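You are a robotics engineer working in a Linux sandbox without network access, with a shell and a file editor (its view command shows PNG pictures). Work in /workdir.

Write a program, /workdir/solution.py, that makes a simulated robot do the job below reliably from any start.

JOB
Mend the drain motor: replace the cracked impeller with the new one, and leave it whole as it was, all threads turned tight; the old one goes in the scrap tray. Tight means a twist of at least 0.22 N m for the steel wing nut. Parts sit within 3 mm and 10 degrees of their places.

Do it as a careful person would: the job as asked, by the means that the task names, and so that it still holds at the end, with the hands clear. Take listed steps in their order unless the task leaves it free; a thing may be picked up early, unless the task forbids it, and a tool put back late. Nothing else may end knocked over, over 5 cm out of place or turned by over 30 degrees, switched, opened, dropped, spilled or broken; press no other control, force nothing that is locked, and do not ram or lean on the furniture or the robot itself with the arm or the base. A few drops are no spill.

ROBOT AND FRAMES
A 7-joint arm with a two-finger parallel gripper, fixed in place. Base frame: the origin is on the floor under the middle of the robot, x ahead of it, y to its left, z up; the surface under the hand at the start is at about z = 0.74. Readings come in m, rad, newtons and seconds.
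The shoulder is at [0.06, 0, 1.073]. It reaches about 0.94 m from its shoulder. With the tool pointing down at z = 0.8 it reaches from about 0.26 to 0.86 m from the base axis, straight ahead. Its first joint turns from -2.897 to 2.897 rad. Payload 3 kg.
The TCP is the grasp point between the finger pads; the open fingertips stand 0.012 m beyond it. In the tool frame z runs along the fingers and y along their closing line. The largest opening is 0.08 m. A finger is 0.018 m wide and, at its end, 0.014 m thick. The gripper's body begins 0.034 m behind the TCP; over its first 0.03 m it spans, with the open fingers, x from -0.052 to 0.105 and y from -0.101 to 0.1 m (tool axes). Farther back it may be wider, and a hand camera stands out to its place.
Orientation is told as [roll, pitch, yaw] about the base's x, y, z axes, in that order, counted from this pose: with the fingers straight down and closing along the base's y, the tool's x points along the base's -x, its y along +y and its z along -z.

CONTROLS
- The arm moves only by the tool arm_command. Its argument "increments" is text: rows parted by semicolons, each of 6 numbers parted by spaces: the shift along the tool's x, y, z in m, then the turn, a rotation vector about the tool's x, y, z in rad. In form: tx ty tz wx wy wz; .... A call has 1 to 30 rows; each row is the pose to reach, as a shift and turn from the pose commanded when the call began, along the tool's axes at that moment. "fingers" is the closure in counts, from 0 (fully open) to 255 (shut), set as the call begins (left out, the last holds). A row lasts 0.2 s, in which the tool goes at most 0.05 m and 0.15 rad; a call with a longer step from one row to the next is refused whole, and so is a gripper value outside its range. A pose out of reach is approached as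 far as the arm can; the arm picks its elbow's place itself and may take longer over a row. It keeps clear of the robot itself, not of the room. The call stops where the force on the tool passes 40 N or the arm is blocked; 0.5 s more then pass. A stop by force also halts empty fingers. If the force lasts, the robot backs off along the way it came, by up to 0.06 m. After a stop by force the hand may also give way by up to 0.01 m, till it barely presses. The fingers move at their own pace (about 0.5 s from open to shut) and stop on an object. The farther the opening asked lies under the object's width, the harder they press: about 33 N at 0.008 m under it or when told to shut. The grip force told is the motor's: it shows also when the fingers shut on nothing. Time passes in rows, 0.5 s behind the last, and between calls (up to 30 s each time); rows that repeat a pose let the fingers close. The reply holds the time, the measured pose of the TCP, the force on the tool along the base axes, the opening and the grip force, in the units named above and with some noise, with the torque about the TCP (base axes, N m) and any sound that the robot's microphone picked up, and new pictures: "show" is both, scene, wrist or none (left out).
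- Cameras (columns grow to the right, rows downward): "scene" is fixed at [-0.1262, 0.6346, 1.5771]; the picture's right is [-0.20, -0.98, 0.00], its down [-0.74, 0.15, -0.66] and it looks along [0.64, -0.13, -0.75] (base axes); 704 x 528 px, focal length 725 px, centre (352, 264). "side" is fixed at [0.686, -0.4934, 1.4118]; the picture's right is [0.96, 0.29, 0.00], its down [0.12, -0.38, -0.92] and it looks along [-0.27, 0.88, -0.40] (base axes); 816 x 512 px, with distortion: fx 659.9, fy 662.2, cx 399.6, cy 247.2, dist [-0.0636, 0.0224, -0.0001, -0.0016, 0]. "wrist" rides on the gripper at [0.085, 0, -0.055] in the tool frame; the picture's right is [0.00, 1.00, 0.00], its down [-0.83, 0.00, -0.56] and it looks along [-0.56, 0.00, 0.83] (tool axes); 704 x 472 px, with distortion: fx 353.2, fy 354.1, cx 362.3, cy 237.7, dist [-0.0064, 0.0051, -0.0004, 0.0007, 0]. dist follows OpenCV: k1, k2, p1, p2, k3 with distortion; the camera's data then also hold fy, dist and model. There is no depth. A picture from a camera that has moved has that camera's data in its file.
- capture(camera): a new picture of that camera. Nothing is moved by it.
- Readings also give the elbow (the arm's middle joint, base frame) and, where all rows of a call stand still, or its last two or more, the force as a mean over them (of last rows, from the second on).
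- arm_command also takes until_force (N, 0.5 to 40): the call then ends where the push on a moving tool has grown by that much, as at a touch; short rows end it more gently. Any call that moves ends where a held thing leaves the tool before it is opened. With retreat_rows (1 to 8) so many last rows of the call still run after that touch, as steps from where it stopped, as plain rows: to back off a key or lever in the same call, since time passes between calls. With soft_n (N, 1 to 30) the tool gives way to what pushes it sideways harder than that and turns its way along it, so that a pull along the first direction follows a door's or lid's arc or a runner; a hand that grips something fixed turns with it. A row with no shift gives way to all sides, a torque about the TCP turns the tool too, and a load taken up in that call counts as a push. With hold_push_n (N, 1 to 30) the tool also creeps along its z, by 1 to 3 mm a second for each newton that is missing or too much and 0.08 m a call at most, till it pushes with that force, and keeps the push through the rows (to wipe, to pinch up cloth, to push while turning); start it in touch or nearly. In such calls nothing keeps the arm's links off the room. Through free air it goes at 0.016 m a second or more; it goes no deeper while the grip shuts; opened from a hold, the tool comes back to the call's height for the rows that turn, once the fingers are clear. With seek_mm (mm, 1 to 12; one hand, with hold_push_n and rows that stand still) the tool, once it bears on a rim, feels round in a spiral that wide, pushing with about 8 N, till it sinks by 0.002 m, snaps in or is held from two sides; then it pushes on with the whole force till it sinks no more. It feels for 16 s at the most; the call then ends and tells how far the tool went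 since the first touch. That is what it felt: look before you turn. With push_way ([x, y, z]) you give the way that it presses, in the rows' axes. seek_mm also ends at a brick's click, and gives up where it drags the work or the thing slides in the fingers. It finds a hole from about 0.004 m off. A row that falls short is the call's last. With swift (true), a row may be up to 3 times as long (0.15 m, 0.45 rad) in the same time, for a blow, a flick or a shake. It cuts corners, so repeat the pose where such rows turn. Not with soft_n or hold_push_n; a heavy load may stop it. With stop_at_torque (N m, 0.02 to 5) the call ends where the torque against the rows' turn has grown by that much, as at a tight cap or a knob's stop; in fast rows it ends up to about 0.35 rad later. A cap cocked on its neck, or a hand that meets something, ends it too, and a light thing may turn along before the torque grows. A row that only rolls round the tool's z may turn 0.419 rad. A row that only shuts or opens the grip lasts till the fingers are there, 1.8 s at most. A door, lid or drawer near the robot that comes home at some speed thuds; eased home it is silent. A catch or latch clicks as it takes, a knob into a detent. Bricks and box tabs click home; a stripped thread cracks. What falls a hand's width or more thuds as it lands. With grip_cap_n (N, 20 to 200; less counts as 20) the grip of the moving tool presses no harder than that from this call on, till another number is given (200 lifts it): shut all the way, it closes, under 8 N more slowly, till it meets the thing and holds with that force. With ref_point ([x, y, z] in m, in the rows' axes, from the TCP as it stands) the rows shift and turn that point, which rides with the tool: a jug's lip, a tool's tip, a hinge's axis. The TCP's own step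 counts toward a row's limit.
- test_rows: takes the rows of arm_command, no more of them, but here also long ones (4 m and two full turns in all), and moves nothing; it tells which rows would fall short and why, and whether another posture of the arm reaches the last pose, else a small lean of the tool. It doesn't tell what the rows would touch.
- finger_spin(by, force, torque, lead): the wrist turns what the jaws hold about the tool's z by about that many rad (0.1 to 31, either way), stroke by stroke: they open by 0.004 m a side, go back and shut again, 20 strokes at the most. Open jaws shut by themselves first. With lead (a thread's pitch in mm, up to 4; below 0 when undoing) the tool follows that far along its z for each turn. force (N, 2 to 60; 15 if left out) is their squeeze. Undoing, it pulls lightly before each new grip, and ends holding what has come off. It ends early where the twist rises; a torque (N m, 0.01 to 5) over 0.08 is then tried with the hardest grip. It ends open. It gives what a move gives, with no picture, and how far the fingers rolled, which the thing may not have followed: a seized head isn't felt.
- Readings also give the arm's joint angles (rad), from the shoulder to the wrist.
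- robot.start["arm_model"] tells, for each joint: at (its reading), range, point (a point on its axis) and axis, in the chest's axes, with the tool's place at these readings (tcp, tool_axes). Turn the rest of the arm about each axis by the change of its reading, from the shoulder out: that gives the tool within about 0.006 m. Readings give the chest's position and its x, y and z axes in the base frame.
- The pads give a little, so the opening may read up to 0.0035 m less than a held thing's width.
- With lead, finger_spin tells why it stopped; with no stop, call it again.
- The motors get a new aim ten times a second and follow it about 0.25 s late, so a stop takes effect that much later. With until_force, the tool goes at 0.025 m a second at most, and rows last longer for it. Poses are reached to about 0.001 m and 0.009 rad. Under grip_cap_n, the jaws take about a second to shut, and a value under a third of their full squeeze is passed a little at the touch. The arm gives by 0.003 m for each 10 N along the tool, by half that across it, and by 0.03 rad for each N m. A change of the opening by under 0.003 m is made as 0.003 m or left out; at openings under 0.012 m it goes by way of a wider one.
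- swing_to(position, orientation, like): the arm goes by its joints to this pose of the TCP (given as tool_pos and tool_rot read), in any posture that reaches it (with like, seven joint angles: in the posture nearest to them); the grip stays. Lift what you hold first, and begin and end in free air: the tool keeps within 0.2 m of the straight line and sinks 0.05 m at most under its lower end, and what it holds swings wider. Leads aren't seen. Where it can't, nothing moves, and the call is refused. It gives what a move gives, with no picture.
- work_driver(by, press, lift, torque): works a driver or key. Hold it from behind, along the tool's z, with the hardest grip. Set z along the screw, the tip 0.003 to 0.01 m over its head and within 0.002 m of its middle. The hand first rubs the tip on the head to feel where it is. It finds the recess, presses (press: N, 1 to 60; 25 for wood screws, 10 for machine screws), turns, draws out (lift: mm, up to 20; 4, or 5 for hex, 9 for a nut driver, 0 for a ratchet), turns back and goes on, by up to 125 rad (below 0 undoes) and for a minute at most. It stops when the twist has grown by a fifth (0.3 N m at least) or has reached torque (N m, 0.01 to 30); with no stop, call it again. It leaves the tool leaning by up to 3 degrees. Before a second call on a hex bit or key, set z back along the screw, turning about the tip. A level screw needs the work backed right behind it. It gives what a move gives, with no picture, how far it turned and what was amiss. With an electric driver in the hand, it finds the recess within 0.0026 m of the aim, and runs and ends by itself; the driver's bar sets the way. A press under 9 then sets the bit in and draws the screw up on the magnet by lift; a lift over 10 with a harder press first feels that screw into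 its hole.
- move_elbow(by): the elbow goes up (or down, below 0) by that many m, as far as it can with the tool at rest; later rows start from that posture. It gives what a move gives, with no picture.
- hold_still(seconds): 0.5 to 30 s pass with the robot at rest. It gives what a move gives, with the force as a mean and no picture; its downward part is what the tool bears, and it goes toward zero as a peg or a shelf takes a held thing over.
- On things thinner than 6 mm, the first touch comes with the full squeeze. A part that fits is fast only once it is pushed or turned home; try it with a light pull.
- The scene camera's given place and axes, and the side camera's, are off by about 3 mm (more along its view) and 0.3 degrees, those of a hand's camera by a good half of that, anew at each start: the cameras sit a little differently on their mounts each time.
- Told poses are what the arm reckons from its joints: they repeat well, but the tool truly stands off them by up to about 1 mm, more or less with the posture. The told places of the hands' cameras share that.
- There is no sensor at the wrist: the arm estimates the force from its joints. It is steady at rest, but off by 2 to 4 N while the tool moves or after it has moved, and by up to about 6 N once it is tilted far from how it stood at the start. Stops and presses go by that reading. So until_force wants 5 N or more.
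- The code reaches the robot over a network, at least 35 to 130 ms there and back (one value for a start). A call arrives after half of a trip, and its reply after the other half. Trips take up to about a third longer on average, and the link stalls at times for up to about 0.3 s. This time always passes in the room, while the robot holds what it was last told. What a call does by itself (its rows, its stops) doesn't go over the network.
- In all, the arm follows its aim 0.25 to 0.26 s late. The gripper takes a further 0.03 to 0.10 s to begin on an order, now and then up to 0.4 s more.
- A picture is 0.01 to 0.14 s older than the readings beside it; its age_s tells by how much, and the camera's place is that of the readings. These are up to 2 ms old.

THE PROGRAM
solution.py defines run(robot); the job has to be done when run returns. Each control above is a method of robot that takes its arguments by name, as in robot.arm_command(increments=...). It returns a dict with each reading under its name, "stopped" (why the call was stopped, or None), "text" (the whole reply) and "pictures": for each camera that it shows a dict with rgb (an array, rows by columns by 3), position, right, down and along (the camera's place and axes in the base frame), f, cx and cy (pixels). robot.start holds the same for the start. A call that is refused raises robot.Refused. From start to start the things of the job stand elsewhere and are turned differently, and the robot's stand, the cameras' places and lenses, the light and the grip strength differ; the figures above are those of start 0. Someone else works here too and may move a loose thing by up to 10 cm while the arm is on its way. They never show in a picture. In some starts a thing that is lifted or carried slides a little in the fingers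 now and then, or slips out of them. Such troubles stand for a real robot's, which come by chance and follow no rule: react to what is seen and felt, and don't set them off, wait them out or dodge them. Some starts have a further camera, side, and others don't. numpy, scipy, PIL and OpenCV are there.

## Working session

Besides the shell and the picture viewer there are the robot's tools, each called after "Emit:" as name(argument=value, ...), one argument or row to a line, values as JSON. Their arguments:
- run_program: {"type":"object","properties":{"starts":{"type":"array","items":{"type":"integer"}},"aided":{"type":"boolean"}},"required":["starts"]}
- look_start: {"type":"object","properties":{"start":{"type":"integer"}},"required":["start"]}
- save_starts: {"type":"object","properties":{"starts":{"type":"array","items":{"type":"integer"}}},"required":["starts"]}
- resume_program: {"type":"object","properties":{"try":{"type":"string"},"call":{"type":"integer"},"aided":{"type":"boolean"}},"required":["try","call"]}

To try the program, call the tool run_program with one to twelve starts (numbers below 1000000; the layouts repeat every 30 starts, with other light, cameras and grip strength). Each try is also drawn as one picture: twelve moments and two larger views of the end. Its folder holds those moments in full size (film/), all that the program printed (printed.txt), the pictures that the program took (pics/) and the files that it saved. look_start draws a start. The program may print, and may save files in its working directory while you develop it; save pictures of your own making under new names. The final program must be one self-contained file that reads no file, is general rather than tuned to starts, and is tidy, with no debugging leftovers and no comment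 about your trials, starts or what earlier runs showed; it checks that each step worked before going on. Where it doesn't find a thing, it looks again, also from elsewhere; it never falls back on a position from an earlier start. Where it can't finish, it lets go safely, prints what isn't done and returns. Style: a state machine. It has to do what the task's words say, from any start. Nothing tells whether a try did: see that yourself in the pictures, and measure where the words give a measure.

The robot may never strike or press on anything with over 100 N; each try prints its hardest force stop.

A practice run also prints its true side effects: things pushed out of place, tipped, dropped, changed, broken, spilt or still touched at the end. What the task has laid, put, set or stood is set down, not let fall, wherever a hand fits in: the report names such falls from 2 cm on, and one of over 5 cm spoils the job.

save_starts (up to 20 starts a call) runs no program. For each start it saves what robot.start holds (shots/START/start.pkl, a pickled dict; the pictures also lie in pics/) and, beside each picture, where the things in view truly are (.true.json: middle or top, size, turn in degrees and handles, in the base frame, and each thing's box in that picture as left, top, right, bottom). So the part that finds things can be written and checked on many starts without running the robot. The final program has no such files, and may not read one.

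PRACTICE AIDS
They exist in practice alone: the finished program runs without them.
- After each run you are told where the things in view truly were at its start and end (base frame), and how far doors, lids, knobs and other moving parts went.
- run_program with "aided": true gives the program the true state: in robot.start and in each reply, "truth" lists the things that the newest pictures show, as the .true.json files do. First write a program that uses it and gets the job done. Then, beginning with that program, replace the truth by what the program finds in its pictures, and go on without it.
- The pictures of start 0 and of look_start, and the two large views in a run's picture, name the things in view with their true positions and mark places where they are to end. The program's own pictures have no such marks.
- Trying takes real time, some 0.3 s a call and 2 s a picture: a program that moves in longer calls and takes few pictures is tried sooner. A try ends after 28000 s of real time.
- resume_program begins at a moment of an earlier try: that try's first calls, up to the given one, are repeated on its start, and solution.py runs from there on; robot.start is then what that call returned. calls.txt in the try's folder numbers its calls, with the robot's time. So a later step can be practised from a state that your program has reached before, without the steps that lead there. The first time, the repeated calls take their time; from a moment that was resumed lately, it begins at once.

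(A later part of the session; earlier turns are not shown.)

```bash
cd /workdir; ls; wc -l src/*.py; cat src/a_head.py src/b_geom.py
```

```text
D.json
__pycache__
ba.py
base.py
base2.py
cam.py
cov9_old.pkl
cov_nut_8.pkl
cov_nut_9.pkl
dims.py
ds_hold.pkl
ds_nut.pkl
e1.py
e2.py
e3.py
e4.py
e5.py
e6.py
e7.py
e8.py
e9.py
ed.py
lay.py
lib.py
mk.sh
mkds.py
mont.py
o.png
o1
o2
ov.py
pics
prof
runs
shc.py
shots
solution.py
src
src_v1
src_v2
src_v3
start0
summ.py
sumr.py
t1.py
t10.py
t11.py
t12.py
t13.py
t14.py
t15.py
t16.py
t17.py
t18.py
t19.py
t2.py
t20.py
t21.py
t22.py
t23.py
t24.py
t25.py
t26.py
t3.py
t4.py
t5.py
t6.py
t7.py
t8.py
v
wl.py
x.npy
   28 src/a_head.py
  193 src/b_geom.py
   84 src/c_models.py
  254 src/d_view.py
  147 src/e_arm.py
  430 src/f_plan.py
  523 src/g_job.py
   25 src/x_survey.py
   30 src/y_drop.py
   49 src/z_dev.py
 1763 total
"""Mends the drain motor: swaps its cracked impeller for the new one.

The parts are found by matching edge models of them against camera pictures.
A state machine takes the pump apart, changes the impeller and builds the pump
up again; each state checks its result by sight or by feel.
"""
from contextlib import suppress
from dataclasses import dataclass, replace
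from enum import Enum
from functools import cache, partial
from itertools import islice, product, takewhile
from operator import itemgetter

import cv2
import numpy as np
from scipy.spatial.transform import Rotation

MM = 0.001
UP = np.array([0.0, 0.0, 1.0])
LEVEL = np.array([1.0, 1.0, 0.0])
BENCH = 0.74
GOOD_MATCH, SURE_MATCH = 0.45, 0.6

# How far a pose may be off before a fit: shift along and turn about x, y, z.
ON_A_LEVEL = np.array([0.02, 0.02, 0.0, 0.0, 0.0, 0.3])
ANY_WAY = np.array([0.01, 0.01, 0.01, 0.2, 0.2, 0.2])
IN_THE_FINGERS = np.array([0.004, 0.0005, 0.004, 0.01, 0.1, 0.2])
MOUNT_SPREAD = np.array([0.003, 0.003, 0.005, 0.005, 0.005, 0.005])


# ---------------------------------------------------------------- geometry

def pose(position=(0.0, 0.0, 0.0), yaw=0.0, rotvec=None):
    """A 4 x 4 pose from a position and either a yaw or a rotation vector."""
    matrix = np.eye(4)
    matrix[:3, :3] = Rotation.from_rotvec(yaw * UP if rotvec is None else rotvec).as_matrix()
    matrix[:3, 3] = position
    return matrix


def apply(matrix, points):
    return np.asarray(points) @ matrix[:3, :3].T + matrix[:3, 3]


def shifted(matrix, shift):
    return pose(shift) @ matrix


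def nudged(matrix, change):
    """The pose shifted by change[:3] and turned in place by change[3:], in base axes."""
    result = pose(rotvec=change[3:]) @ matrix
    result[:3, 3] = matrix[:3, 3] + change[:3]
    return result


def turn_of(matrix):
    return Rotation.from_matrix(matrix[:3, :3]).as_rotvec()


def yaw_of(matrix):
    return np.arctan2(matrix[1, 0], matrix[0, 0])


def tilt_of(matrix):
    return np.arccos(np.clip(matrix[2, 2], -1, 1))


def apart(first, second):
    """The level distance between two poses."""
    return np.linalg.norm(first[:2, 3] - second[:2, 3])


def turn_between(first, second):
    return np.linalg.norm(turn_of(first @ np.linalg.inv(second)))


def wrap(angle, period=2 * np.pi):
    return (angle + period / 2) % period - period / 2


def unit(vectors):
    return vectors / np.maximum(np.linalg.norm(vectors, axis=-1, keepdims=True), 1e-12)


def grid(centre, radius, step):
    """Level points in a circle round a centre."""
    line = np.arange(-np.floor(radius / step), np.floor(radius / step) + 1) * step
    points = np.stack(np.meshgrid(line, line, [0.0]), axis=-1).reshape(-1, 3)
    return points[np.linalg.norm(points, axis=1) <= radius] + [centre[0], centre[1], 0.0]


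def all_round(placed, period=2 * np.pi, step=0.13):
    """The pose turned about the upright through the origin, for all yaws of one period."""
    count = int(np.ceil(period / step))
    return [pose(yaw=period * (number - count // 2) / count) @ placed for number in range(count)]


class Prism:
    """A convex outline drawn out along one axis; lengths are given in mm."""

    def __init__(self, outline, low, high, axis=2, tint=0, smooth=False, drawn=True):
        outline = np.asarray(outline, float) * MM
        order = np.roll([0, 1, 2], axis + 1)
        count = len(outline)
        bottom = np.c_[outline, np.full(count, low * MM)]
        top = np.c_[outline, np.full(count, high * MM)]
        side = np.roll(outline, -1, axis=0) - outline
        outward = np.c_[unit(np.c_[side[:, 1], -side[:, 0]]), np.zeros(count)]
        caps = np.tile(UP, (count, 1))
        self.corners = np.r_[bottom, top][:, order]
        self.normals = np.r_[outward, [UP, -UP]][:, order]
        self.offsets = np.r_[np.sum(outward * bottom, axis=1), high * MM, -low * MM]
        self.starts = np.r_[top, bottom, bottom][:, order]
        self.ends = np.r_[np.roll(top, -1, axis=0), np.roll(bottom, -1, axis=0), top][:, order]
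        self.faces = np.stack([np.r_[outward, outward, outward][:, order],
                               np.r_[caps, -caps, np.roll(outward, 1, axis=0)][:, order]])
        self.sharp = np.r_[np.ones(2 * count, bool), np.full(count, not smooth)]
        self.flat, self.tint, self.drawn = high == low, tint, drawn

    def samples(self, spacing):
        """Points along the edges with their tangents, their two faces and their kind."""
        edges = np.arange(len(self.starts) // (3 if self.flat else 1))
        along = self.ends - self.starts
        counts = np.maximum(1, np.round(np.linalg.norm(along[edges], axis=1) / spacing)).astype(int)
        index = np.repeat(edges, counts)
        share = np.concatenate([(np.arange(count) + 0.5) / count for count in counts])
        points = self.starts[index] + share[:, None] * along[index]
        inner = points + 0.2 * (self.corners.mean(axis=0) - points)
        return (points, unit(along[index]), self.faces[0, index], self.faces[1, index],
                self.sharp[index], inner, np.full(len(index), self.tint))

    def blocks(self, eye, points):
        """Which of the points, given as columns, this prism hides from the eye."""
        rate = self.normals @ (points - eye[:, None])
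        room = self.offsets - 0.25 * MM - self.normals @ eye
        cut = room[:, None] / np.where(np.abs(rate) < 1e-12, 1e-12, rate)
        enter = np.where(rate < 0, cut, 0.0).max(axis=0)
        leave = np.where(rate < 0, 1.0, cut).min(axis=0)
        return enter < np.minimum(leave, 1.0)

    def distance(self, points):
        """A lower bound of the distance of points, given as columns, from the prism; below 0 inside it."""
        return (self.normals @ points - self.offsets[:, None]).max(axis=0)


def box(x, y, z, **options):
    return Prism([(x[0], y[0]), (x[1], y[0]), (x[1], y[1]), (x[0], y[1])], *z, **options)


def rod(radius, low, high, at=(0, 0), **options):
    angles = np.linspace(0, 2 * np.pi, 32 if radius > 8 else 20, endpoint=False)
    return Prism(at + radius * np.c_[np.cos(angles), np.sin(angles)], low, high, smooth=True, **options)


def disc(radius, height, at=(0, 0), **options):
    return rod(radius, height, height, at, **options)


def mirrored(outline):
    return (np.asarray(outline) * [-1, 1])[::-1]


class Shape:
    """A rigid part made of prisms, with sample points along its edges."""

    def __init__(self, prisms, spacing):
        self.solids = [prism for prism in prisms if not prism.flat]
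        drawn = [prism.samples(spacing * MM) for prism in prisms if prism.drawn]
        (self.points, self.tangents, self.left, self.right,
         self.sharp, self.inner, self.tints) = map(np.concatenate, zip(*drawn))
        self.corners = np.concatenate([solid.corners for solid in self.solids])
        frame = np.concatenate([self.corners, *(solid.samples(4 * MM)[0] for solid in self.solids)])
        self.frame = frame[np.unique(np.round(frame / (3 * MM)), axis=0, return_index=True)[1]]
        self.low, self.high = self.corners.min(axis=0), self.corners.max(axis=0)
        self.centre, self.radius = (self.low + self.high) / 2, np.linalg.norm(self.high - self.low) / 2

    @staticmethod
    def local(placed, points):
        """The points in the part's frame, as columns."""
        return placed[:3, :3].T @ points.T - (placed[:3, 3] @ placed[:3, :3])[:, None]

    def hides(self, placed, eye, points):
        """Which of the points the part hides from the eye."""
        eye, points = self.local(placed, eye[None])[:, 0], self.local(placed, points)
        rays, towards = points - eye[:, None], self.centre - eye
        hidden = towards @ towards - (towards @ rays) ** 2 / np.sum(rays ** 2, axis=0) < self.radius ** 2
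        if hidden.any():
            hidden[hidden] = np.any([solid.blocks(eye, points[:, hidden]) for solid in self.solids], axis=0)
        return hidden

    def distance(self, placed, points, limit=0.05):
        """Each point's distance from the part, as far as the limit."""
        points = self.local(placed, points)
        near = np.all((points > self.low[:, None] - limit) & (points < self.high[:, None] + limit), axis=0)
        result = np.full(len(near), limit)
        if near.any():
            points = points[:, near]
            result[near] = np.minimum(limit, np.min([solid.distance(points) for solid in self.solids], axis=0))
        return result

    def facing_edges(self, placed, eye):
        """Indices of the edge samples that are creases or contours as seen from the eye."""
        towards = apply(np.linalg.inv(placed), eye) - self.points
        left = np.sum(towards * self.left, axis=1) > 0
        right = np.sum(towards * self.right, axis=1) > 0
        return np.flatnonzero(np.where(self.sharp, left | right, left != right))


def gap(movers, obstacles, limit=0.03):
    """The least distance between two lists of (shape, pose), as far as the limit."""
    for (shape, placed), (other, where) in product(movers, obstacles):
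        reach = max(limit, 0)
        if np.linalg.norm(apply(placed, shape.centre) - apply(where, other.centre)) < shape.radius + other.radius + reach:
            between = np.linalg.inv(placed) @ where
            limit = min(limit, shape.distance(np.linalg.inv(between), other.frame, reach).min(),
                        other.distance(between, shape.frame, reach).min())
    return limit


def lowest(things):
    return min(apply(placed, shape.corners)[:, 2].min() for shape, placed in things)
```

```bash
cd /workdir; cat src/c_models.py src/d_view.py
```

```text
# ------------------------------------------------------------------ models
# The pump's frame has its origin on the bench under the shaft, and x away from the outlet.
# The hand's frame has its origin at the TCP, z up the wrist and x away from the camera.

GREY, RED, YELLOW, BROWN, ANY = 1, 2, 4, 8, 16
SIDES = (1, -1)
PLATE_TOP, STUD_SPACING, STUD_TOP, SHAFT_FOOT, SHAFT_TOP, NUT_SEAT = 84, 58, 132.7, 86, 103.5, 122
BASE_TOP, CRADLE_TOP, THREAD, TRAY_FLOOR = 12.4, 61, 6, 4


def stand_prisms():
    prisms = [box((-48, 48), (-80, 80), (0, BASE_TOP)), box((-38, 33), (-31, 31), (12, 60), drawn=False),
              rod(42, 76, PLATE_TOP), disc(31.8, 84.3), disc(38.2, 84.3), disc(7.2, SHAFT_FOOT),
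              box((-3, 3), (-3, 3), (SHAFT_FOOT, SHAFT_TOP)), box((-56, -39), (-7, 7), (77, PLATE_TOP), tint=YELLOW)]
    for side in SIDES:
        prisms += [disc(3.6, 12.9, (37.7, side * 69)), disc(3.6, 12.9, (-37.7, side * 69)),
                   box((-33.4, 33.4), sorted((side * 30.7, side * 54.8)), (BASE_TOP, CRADLE_TOP)),
                   box((-10.4, 10.4), sorted((side * 38, side * 68.2)), (76, PLATE_TOP)),
                   rod(2.9, PLATE_TOP, STUD_TOP, (0, side * STUD_SPACING))]
    return prisms


def cover_prisms(foot=0):
    top = foot + 37.7
    prisms = [rod(39, foot, top, tint=GREY), rod(14.3, top, foot + 70, tint=GREY), disc(10.9, foot + 70),
              rod(11.1, -70, -36, (0, foot + 18), axis=0), rod(12.1, -64, -56, (0, foot + 18), axis=0, tint=YELLOW)]
    for side in SIDES:
        prisms += [rod(9.9, foot, top, (0, side * STUD_SPACING), tint=GREY), disc(3.7, top, (0, side * STUD_SPACING)),
                   box((-3, 3), sorted((side * 37, side * 50)), (foot, top))]
    return prisms


def nut_prisms():
    wing = [(6.2, 1.7), (12.6, 3.7), (18.9, 12.1), (19.1, 21), (14.2, 21), (5.6, 11)]
    return [rod(7.3, 0, 10.9), disc(3.5, 10.9),
            Prism(wing, -1.4, 1.4, axis=0), Prism(mirrored(wing), -1.4, 1.4, axis=0)]


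def impeller_prisms(tint):
    prisms = [rod(26, 0, 2.2, tint=tint), box((-7.2, 7.2), (-7.2, 7.2), (2.2, 28), tint=tint)]
    for side in SIDES:
        span = sorted((side * 7.2, side * 25.8))
        prisms += [box(span, (-1.4, 1.4), (2.2, 14.3)), box((-1.4, 1.4), span, (2.2, 14.3))]
    return prisms


def tray_prisms():
    def rim(half_x, half_y, radius):
        angles = (np.arange(4)[:, None] + np.linspace(0, 1, 4)).ravel() * np.pi / 2
        corners = np.repeat([(1, 1), (-1, 1), (-1, -1), (1, -1)], 4, axis=0) * [half_x - radius, half_y - radius]
        return Prism(corners + radius * np.c_[np.cos(angles), np.sin(angles)], 27, 27, tint=RED)

    prisms = [rim(58.3, 43.5, 11), box((-58, 58), (-43, 43), (0, TRAY_FLOOR), drawn=False)]
    for side in SIDES:
        prisms += [box(sorted((side * 55, side * 59)), (-44, 44), (0, 26), drawn=False),
                   box((-59, 59), sorted((side * 40, side * 44)), (0, 26), drawn=False)]
    return prisms


def finger_prisms(pad=0):
    return [box((-9 - pad, 9 + pad), (0, 14 + pad), (-12 - pad, 9 + pad)),
            Prism([(0, 9), (15 + pad, 5), (27 + pad, 36), (9, 36)], -10 - pad, 10 + pad, axis=0)]


STAND = Shape(stand_prisms(), 3)
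COVER = Shape(cover_prisms(), 3)
PUMP = Shape(stand_prisms() + cover_prisms(PLATE_TOP), 3)
NUT = Shape(nut_prisms(), 1)
OLD_IMPELLER = Shape(impeller_prisms(BROWN), 2)
NEW_IMPELLER = Shape(impeller_prisms(GREY), 2)
TRAY = Shape(tray_prisms(), 3)
LEAFLET = Shape([Prism([(0, 0), (265, 139), (0, 193)], -210, 210, axis=1)], 20)
FINGER = Shape(finger_prisms(), 20)
FINGER_SHADOW = Shape(finger_prisms(1), 20)
HAND = Shape([box((-21, 21), (-103, 103), (34, 60)), box((-32, 32), (-103, 103), (50, 125)),
              box((30, 52), (-17, 17), (45, 85)), box((-105, -68), (-13, 13), (42, 83)),
              box((-90, -30), (-13, 13), (70, 105)), box((-40, 40), (0, 90), (115, 150)), rod(48, 105, 260)], 20)
WRIST = Shape([rod(55, -90, 90, axis=1)], 20)


def fingers_at(hand, opening, shape=FINGER):
    return [(shape, hand @ pose(yaw=turn) @ pose((0, opening / 2, 0))) for turn in (0, np.pi)]


# ------------------------------------------------------------------ vision

class View:
    """One picture, freed of distortion, with its camera, its edges and its colours."""

    BINS = 12
    EDGE = 0.02
    WOOD = (0.19, 0.29)     # the bench's log(red / green) and log(green / blue), to balance the colours by

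    def __init__(self, picture, mount=np.eye(4), blockers=(), frame=np.eye(4)):
        self.focal = np.array([picture["f"], picture.get("fy", picture["f"])])
        self.centre = np.array([picture["cx"], picture["cy"]]) - 0.5
        lens = np.array([[self.focal[0], 0, self.centre[0]], [0, self.focal[1], self.centre[1]], [0, 0, 1]])
        rgb = np.asarray(picture["rgb"], np.float32)
        self.size = np.array(rgb.shape[1::-1])
        maps = cv2.initUndistortRectifyMap(lens, np.array(picture.get("dist", np.zeros(5)), float),
                                           None, lens, rgb.shape[1::-1], cv2.CV_32FC1)
        rgb = cv2.remap(rgb, *maps, cv2.INTER_CUBIC, borderMode=cv2.BORDER_REPLICATE)
        self.rgb = cv2.GaussianBlur(np.clip(rgb, 0, 255), (0, 0), 0.8)
        told = pose(picture["position"])
        told[:3, :3] = np.array([picture["right"], picture["down"], picture["along"]]).T
        self.told = np.linalg.inv(frame) @ told
        self.camera = self.told @ mount
        self.blockers = list(blockers)
        self.tone = np.log(self.rgb + 30)
        self.dx = cv2.Sobel(self.tone, cv2.CV_32F, 1, 0, scale=1 / 8)
        self.dy = cv2.Sobel(self.tone, cv2.CV_32F, 0, 1, scale=1 / 8)
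        red, green, blue = np.moveaxis(np.log(self.rgb + 4), -1, 0)
        warm, sandy = red - green, green - blue
        wood = (np.abs(warm - self.WOOD[0]) < 0.12) & (np.abs(sandy - self.WOOD[1]) < 0.13)
        if wood.mean() > 0.1:
            warm, sandy = warm - np.median(warm[wood]) + self.WOOD[0], sandy - np.median(sandy[wood]) + self.WOOD[1]
        self.tints = (ANY + GREY * ((warm + sandy < 0.27) & (np.abs(warm) < 0.2)) + RED * (warm > 0.55)
                      + YELLOW * ((sandy > 0.5) & (warm < 0.4) & (warm > 0) & (sandy > 2 * warm))
                      + BROWN * ((warm > 0.1) & (warm < 0.4) & (sandy > 0.18))).astype(np.uint8)

    @property
    def eye(self):
        return self.camera[:3, 3]

    def project(self, points, camera=None):
        camera = self.camera if camera is None else camera
        local = (points - camera[:3, 3]) @ camera[:3, :3]
        return self.centre + self.focal * local[..., :2] / np.maximum(local[..., 2:], 1e-3)

    def scale(self, point):
        """Pixels per metre at a point."""
        return self.focal[0] / max((point - self.eye) @ self.camera[:3, 2], 0.03)

    def inside(self, pixels, border=3):
        return np.all((pixels >= border) & (pixels < self.size - 1 - border), axis=-1)

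    def cells(self, pixels):
        column, row = np.moveaxis(np.clip(np.round(pixels), 0, self.size - 1).astype(int), -1, 0)
        return row, column

    def tinted(self, points, tint):
        """Which points are in the picture at a spot of this colour."""
        pixels = self.project(points)
        return self.inside(pixels) & (self.tints[self.cells(pixels)] & tint > 0)

    def shows(self, points, blockers=()):
        """Which points lie in the picture and are not hidden."""
        seen = self.inside(self.project(points))
        for shape, where in (*self.blockers, *blockers):
            seen[seen] = ~shape.hides(where, self.eye, points[seen])
        return seen

    def changes(self, earlier, centre):
        """How much each pixel differs from a view taken earlier from the same place, shading aside."""
        points = centre + 0.1 * np.array([(1, 0, 0), (0, 1, 0), (-1, 0, 0), (0, -1, 0)])
        warp = cv2.getPerspectiveTransform(*(np.float32(view.project(points)) for view in (earlier, self)))
        change = self.tone - cv2.warpPerspective(earlier.tone, warp, self.tone.shape[1::-1], borderMode=cv2.BORDER_REPLICATE)
        change -= cv2.GaussianBlur(change, (0, 0), 12)
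        return cv2.GaussianBlur(np.abs(change).max(axis=2), (0, 0), 3)

    def outline(self, shape, placed, blockers=(), most=600):
        """The part's visible edge samples: their indices, pixels and normals, and the share in view."""
        index = shape.facing_edges(placed, self.eye)
        index = index[np.linspace(0, len(index) - 1, min(len(index), most)).astype(int)]
        index = index[~shape.hides(placed, self.eye, apply(placed, shape.points[index]))]
        seen = self.shows(apply(placed, shape.points[index]), blockers)
        index = index[seen]
        pixels = self.project(apply(placed, shape.points[index]))
        along = unit(self.project(apply(placed, shape.points[index] + 0.1 * MM * shape.tangents[index])) - pixels)
        return index, pixels, np.c_[-along[:, 1], along[:, 0]], seen.sum() / max(len(seen), 1)

    def responses(self, slack):
        """For each edge direction, how much it stands out within so many pixels."""
        xx, xy, yy = (np.mean(a * b, axis=2) for a, b in ((self.dx, self.dx), (self.dx, self.dy), (self.dy, self.dy)))
        strength = (xx + yy) / (xx + yy + self.EDGE ** 2)
        direction = np.arctan2(2 * xy, xx - yy)
        patch = np.ones((2 * slack + 1, 2 * slack + 1), np.uint8)
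        maps = np.array([cv2.dilate(strength * np.maximum(np.cos(direction - angle), 0) ** 4, patch)
                         for angle in np.arange(self.BINS, dtype=np.float32) * 2 * np.pi / self.BINS])
        return maps - 0.7 * maps.mean(axis=0)

    def nearest_edges(self, pixels, normals, reach):
        """Offsets along the normals to the likeliest edges, and the trust in each."""
        steps = np.arange(-reach - 1, reach + 1.01, 0.5)
        lines = (pixels[:, None] + steps[:, None] * normals[:, None]).astype(np.float32)
        dx, dy = (cv2.remap(image, lines, None, cv2.INTER_LINEAR) for image in (self.dx, self.dy))
        nx, ny = normals[:, :1, None], normals[:, 1:, None]
        across = np.sqrt(np.mean((dx * nx + dy * ny) ** 2, axis=2))
        along = np.sqrt(np.mean((dx * ny - dy * nx) ** 2, axis=2))
        before, middle, after = across[:, :-2], across[:, 1:-1], across[:, 2:]
        peak = (middle >= before) & (middle > after) & (middle > 1.5 * along[:, 1:-1])
        strength = peak * middle / (middle + self.EDGE)
        best = np.argmax(strength * np.exp(-0.5 * (steps[1:-1] / reach) ** 2), axis=1)
        at = np.arange(len(pixels)), best
        bend = np.minimum(before[at] - 2 * middle[at] + after[at], -1e-9)
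        return steps[1:-1][best] + 0.25 * np.clip((before[at] - after[at]) / bend, -1, 1), strength[at]

    def tint_share(self, shape, index, inner):
        """The share of the part's coloured samples that show their colour at the given points."""
        tints = shape.tints[index]
        hits = (self.tints[self.cells(self.project(inner))] & tints) > 0
        return (hits.sum(axis=-1) + 1) / (np.count_nonzero(tints) + 1)

    def match(self, shape, placed, blockers=()):
        """How well the picture bears out the part at this pose, from 0 to 1."""
        index, pixels, normals, share = self.outline(shape, placed, blockers)
        if len(index) < 20:
            return 0.0
        leeway = 0.8 + 0.3 * MM * self.scale(placed[:3, 3])
        offsets, trust = self.nearest_edges(pixels, normals, np.ceil(2 * leeway))
        edges = np.mean(np.minimum(trust / 0.4, 1) * np.exp(-0.5 * (offsets / leeway) ** 2))
        return edges * self.tint_share(shape, index, apply(placed, shape.inner[index])) ** 0.5 * min(1, share / 0.4)


def refine(views, shape, placed, spread, slack, blockers=(), mount=None):
    """Fits a part's pose to the edges in the views.

    spread tells how far the pose may be off (shift and turn, base axes) and slack
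    how far its edges may be, in metres. With a mount, the hand camera's mount is
    fitted too. Gives the pose and the mount.
    """
    spread = np.r_[spread, MOUNT_SPREAD if mount is not None else np.zeros(6)]
    free = np.flatnonzero(spread)
    change = np.zeros(12)

    def posed(values):
        return nudged(placed, values[:6]), None if mount is None else nudged(mount, values[6:])

    def pixels_of(view, points, values):
        where, mounted = posed(values)
        return view.project(apply(where, points), None if mounted is None else view.told @ mounted)

    for share in (1, 1, 0.5, 0.25, 0, 0):
        where, mounted = posed(change)
        rows = []
        for view in views:
            if mounted is not None:
                view.camera = view.told @ mounted
            index, pixels, normals, _ = view.outline(shape, where, blockers)
            if len(index):
                reach = np.ceil(max(2, share * slack * view.scale(where[:3, 3])))
                offsets, trust = view.nearest_edges(pixels, normals, reach)
                slopes = [np.sum((pixels_of(view, shape.points[index], change + 1e-6 * step) - pixels) * normals, axis=1)
                          for step in np.eye(12)[free]]
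                rows.append((np.transpose(slopes) / 1e-6, offsets, trust, np.full(len(index), reach)))
        if not rows:
            break
        slopes, offsets, trust, reach = map(np.concatenate, zip(*rows))
        step = np.zeros(len(free))
        for width in (1.0, 0.6, 0.4, 0.4, 0.4):
            weights = trust ** 2 / (1 + ((slopes @ step - offsets) / (width * reach)) ** 2) ** 2 / reach ** 2
            step = np.linalg.solve(slopes.T @ (slopes * weights[:, None]) + np.diag(spread[free] ** -2.0),
                                   slopes.T @ (weights * offsets) - change[free] / spread[free] ** 2)
        change[free] += step
    return posed(change)


def best_fits(view, shape, guesses, spread, slack, blockers=()):
    """Refines each guess; gives (match, pose) pairs, the best first."""
    fits = [refine([view], shape, guess, spread, slack, blockers)[0] for guess in guesses]
    return sorted(((view.match(shape, placed, blockers), placed) for placed in fits), key=itemgetter(0), reverse=True)


def search(view, shape, anchor, rests, centre, radius, blockers=(), floors=np.asarray, tries=6):
    """Looks for a part in a circle; gives (match, pose) pairs, the best first.

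    rests are the poses that the part may have, up to a shift. The shifts are level,
    unless floors raises them. anchor is a point of the part and the colour that the
    picture must show there.
    """
    step = min(0.07 * shape.radius, 8 * MM)
    point, tint = np.asarray(anchor[0]) * MM, anchor[1]
    spots = floors(grid(centre, radius + np.linalg.norm(point), step))
    coloured = cv2.dilate(view.tints & tint, np.ones((3, 3), np.uint8))
    responses, tiles, found = cache(view.responses), {}, []
    for rest in rests:
        offset = apply(rest, point)
        level = round(offset[2], 3)
        if level not in tiles:
            likely = spots[coloured[view.cells(view.project(spots + level * UP))] > 0]
            likely = likely[view.shows(likely + level * UP, blockers)]
            tile = np.unique(np.round(likely / (0.25 * (view.eye[2] - level))), axis=0, return_inverse=True)[1].ravel()
            tiles[level] = [likely[tile == number] for number in np.unique(tile)]
        for places in tiles[level]:
            places = places[np.linalg.norm((places - offset - centre) * LEVEL, axis=1) <= radius]
            if not len(places):
                continue
            middle = places.mean(axis=0)
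            placed = shifted(rest, middle - offset * LEVEL)
            index, _, normals, _ = view.outline(shape, placed, most=240)
            if len(index) < 20:
                continue
            shifts = (places - middle)[:, None]
            pixels = view.project(apply(placed, shape.points[index]) + shifts)
            bins = np.round(np.arctan2(normals[:, 1], normals[:, 0]) * view.BINS / np.pi).astype(int) % view.BINS
            slack = int(np.ceil(1.5 ** np.round(np.log(0.7 * step * view.scale(placed[:3, 3])) / np.log(1.5))))
            scores = np.mean(responses(slack)[(bins, *view.cells(pixels))] * view.inside(pixels), axis=1)
            scores *= view.tint_share(shape, index, apply(placed, shape.inner[index]) + shifts)
            found.append((scores.max(), shifted(placed, shifts[scores.argmax(), 0])))
    chosen = []
    for _, placed in sorted(found, key=itemgetter(0), reverse=True):
        if len(chosen) < tries and all(apart(placed, other) > 4 * step or turn_between(placed, other) > 0.3 for other in chosen):
            chosen.append(placed)
    fits = best_fits(view, shape, chosen, ON_A_LEVEL, 2 * step, blockers)
    for changes in (np.outer(np.arange(-3, 4) * 0.12, np.eye(6)[5]), np.pad(grid((0, 0), 2.2 * step, 1.5 * step), [(0, 0), (0, 3)])):
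        nearby = [nudged(placed, change) for _, placed in fits[:1] for change in changes]
        fits[:1] = best_fits(view, shape, nearby, ON_A_LEVEL, step, blockers)[:1]
    return fits


def find_leaflets(views, pump):
    """The leaflets behind the pump, by the long edges where the bench turns white."""
    step = 3 * MM
    depths, widths = np.arange(0.06, 0.33, step), np.arange(-0.8, 0.5, step)
    points = apply(pump, np.stack(np.meshgrid(depths, widths, [0.0], indexing="ij"), axis=-1)[:, :, 0])
    before, behind = (points + pump[:3, 0] * shift for shift in (-7 * MM, 5 * MM))
    edge = np.any([view.tinted(before, BROWN) & view.tinted(behind, GREY) for view in views], axis=0)
    bench = np.any([view.tinted(behind, BROWN) for view in views], axis=0)
    evidence = np.float32(np.where(edge, 1.0, -0.5 * bench))
    length = int((LEAFLET.high[1] - LEAFLET.low[1]) / step)
    leaflets = []
    for _ in range(2):
        lines = []
        for yaw in np.radians(np.arange(-10, 10.5, 1.0)):
            line = np.zeros((2 * int(length * 0.1) + 1, length), np.float32)
            across = np.arange(length)
            line[len(line) // 2 - np.round(np.tan(yaw) * (across - length // 2)).astype(int), across] = 1 / length
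            support = cv2.filter2D(evidence, -1, line, borderType=cv2.BORDER_CONSTANT)
            support = cv2.blur(support, (1, 3))
            row, column = np.unravel_index(support.argmax(), support.shape)
            lines.append((support[row, column], depths[row], widths[column], yaw))
        support, depth, width, yaw = max(lines)
        if support > 0.15:
            leaflets.append((LEAFLET, pump @ pose((depth, width, 0), yaw)))
            evidence[:, np.abs(widths - width) < LEAFLET.high[1]] = -0.2
    return leaflets
```

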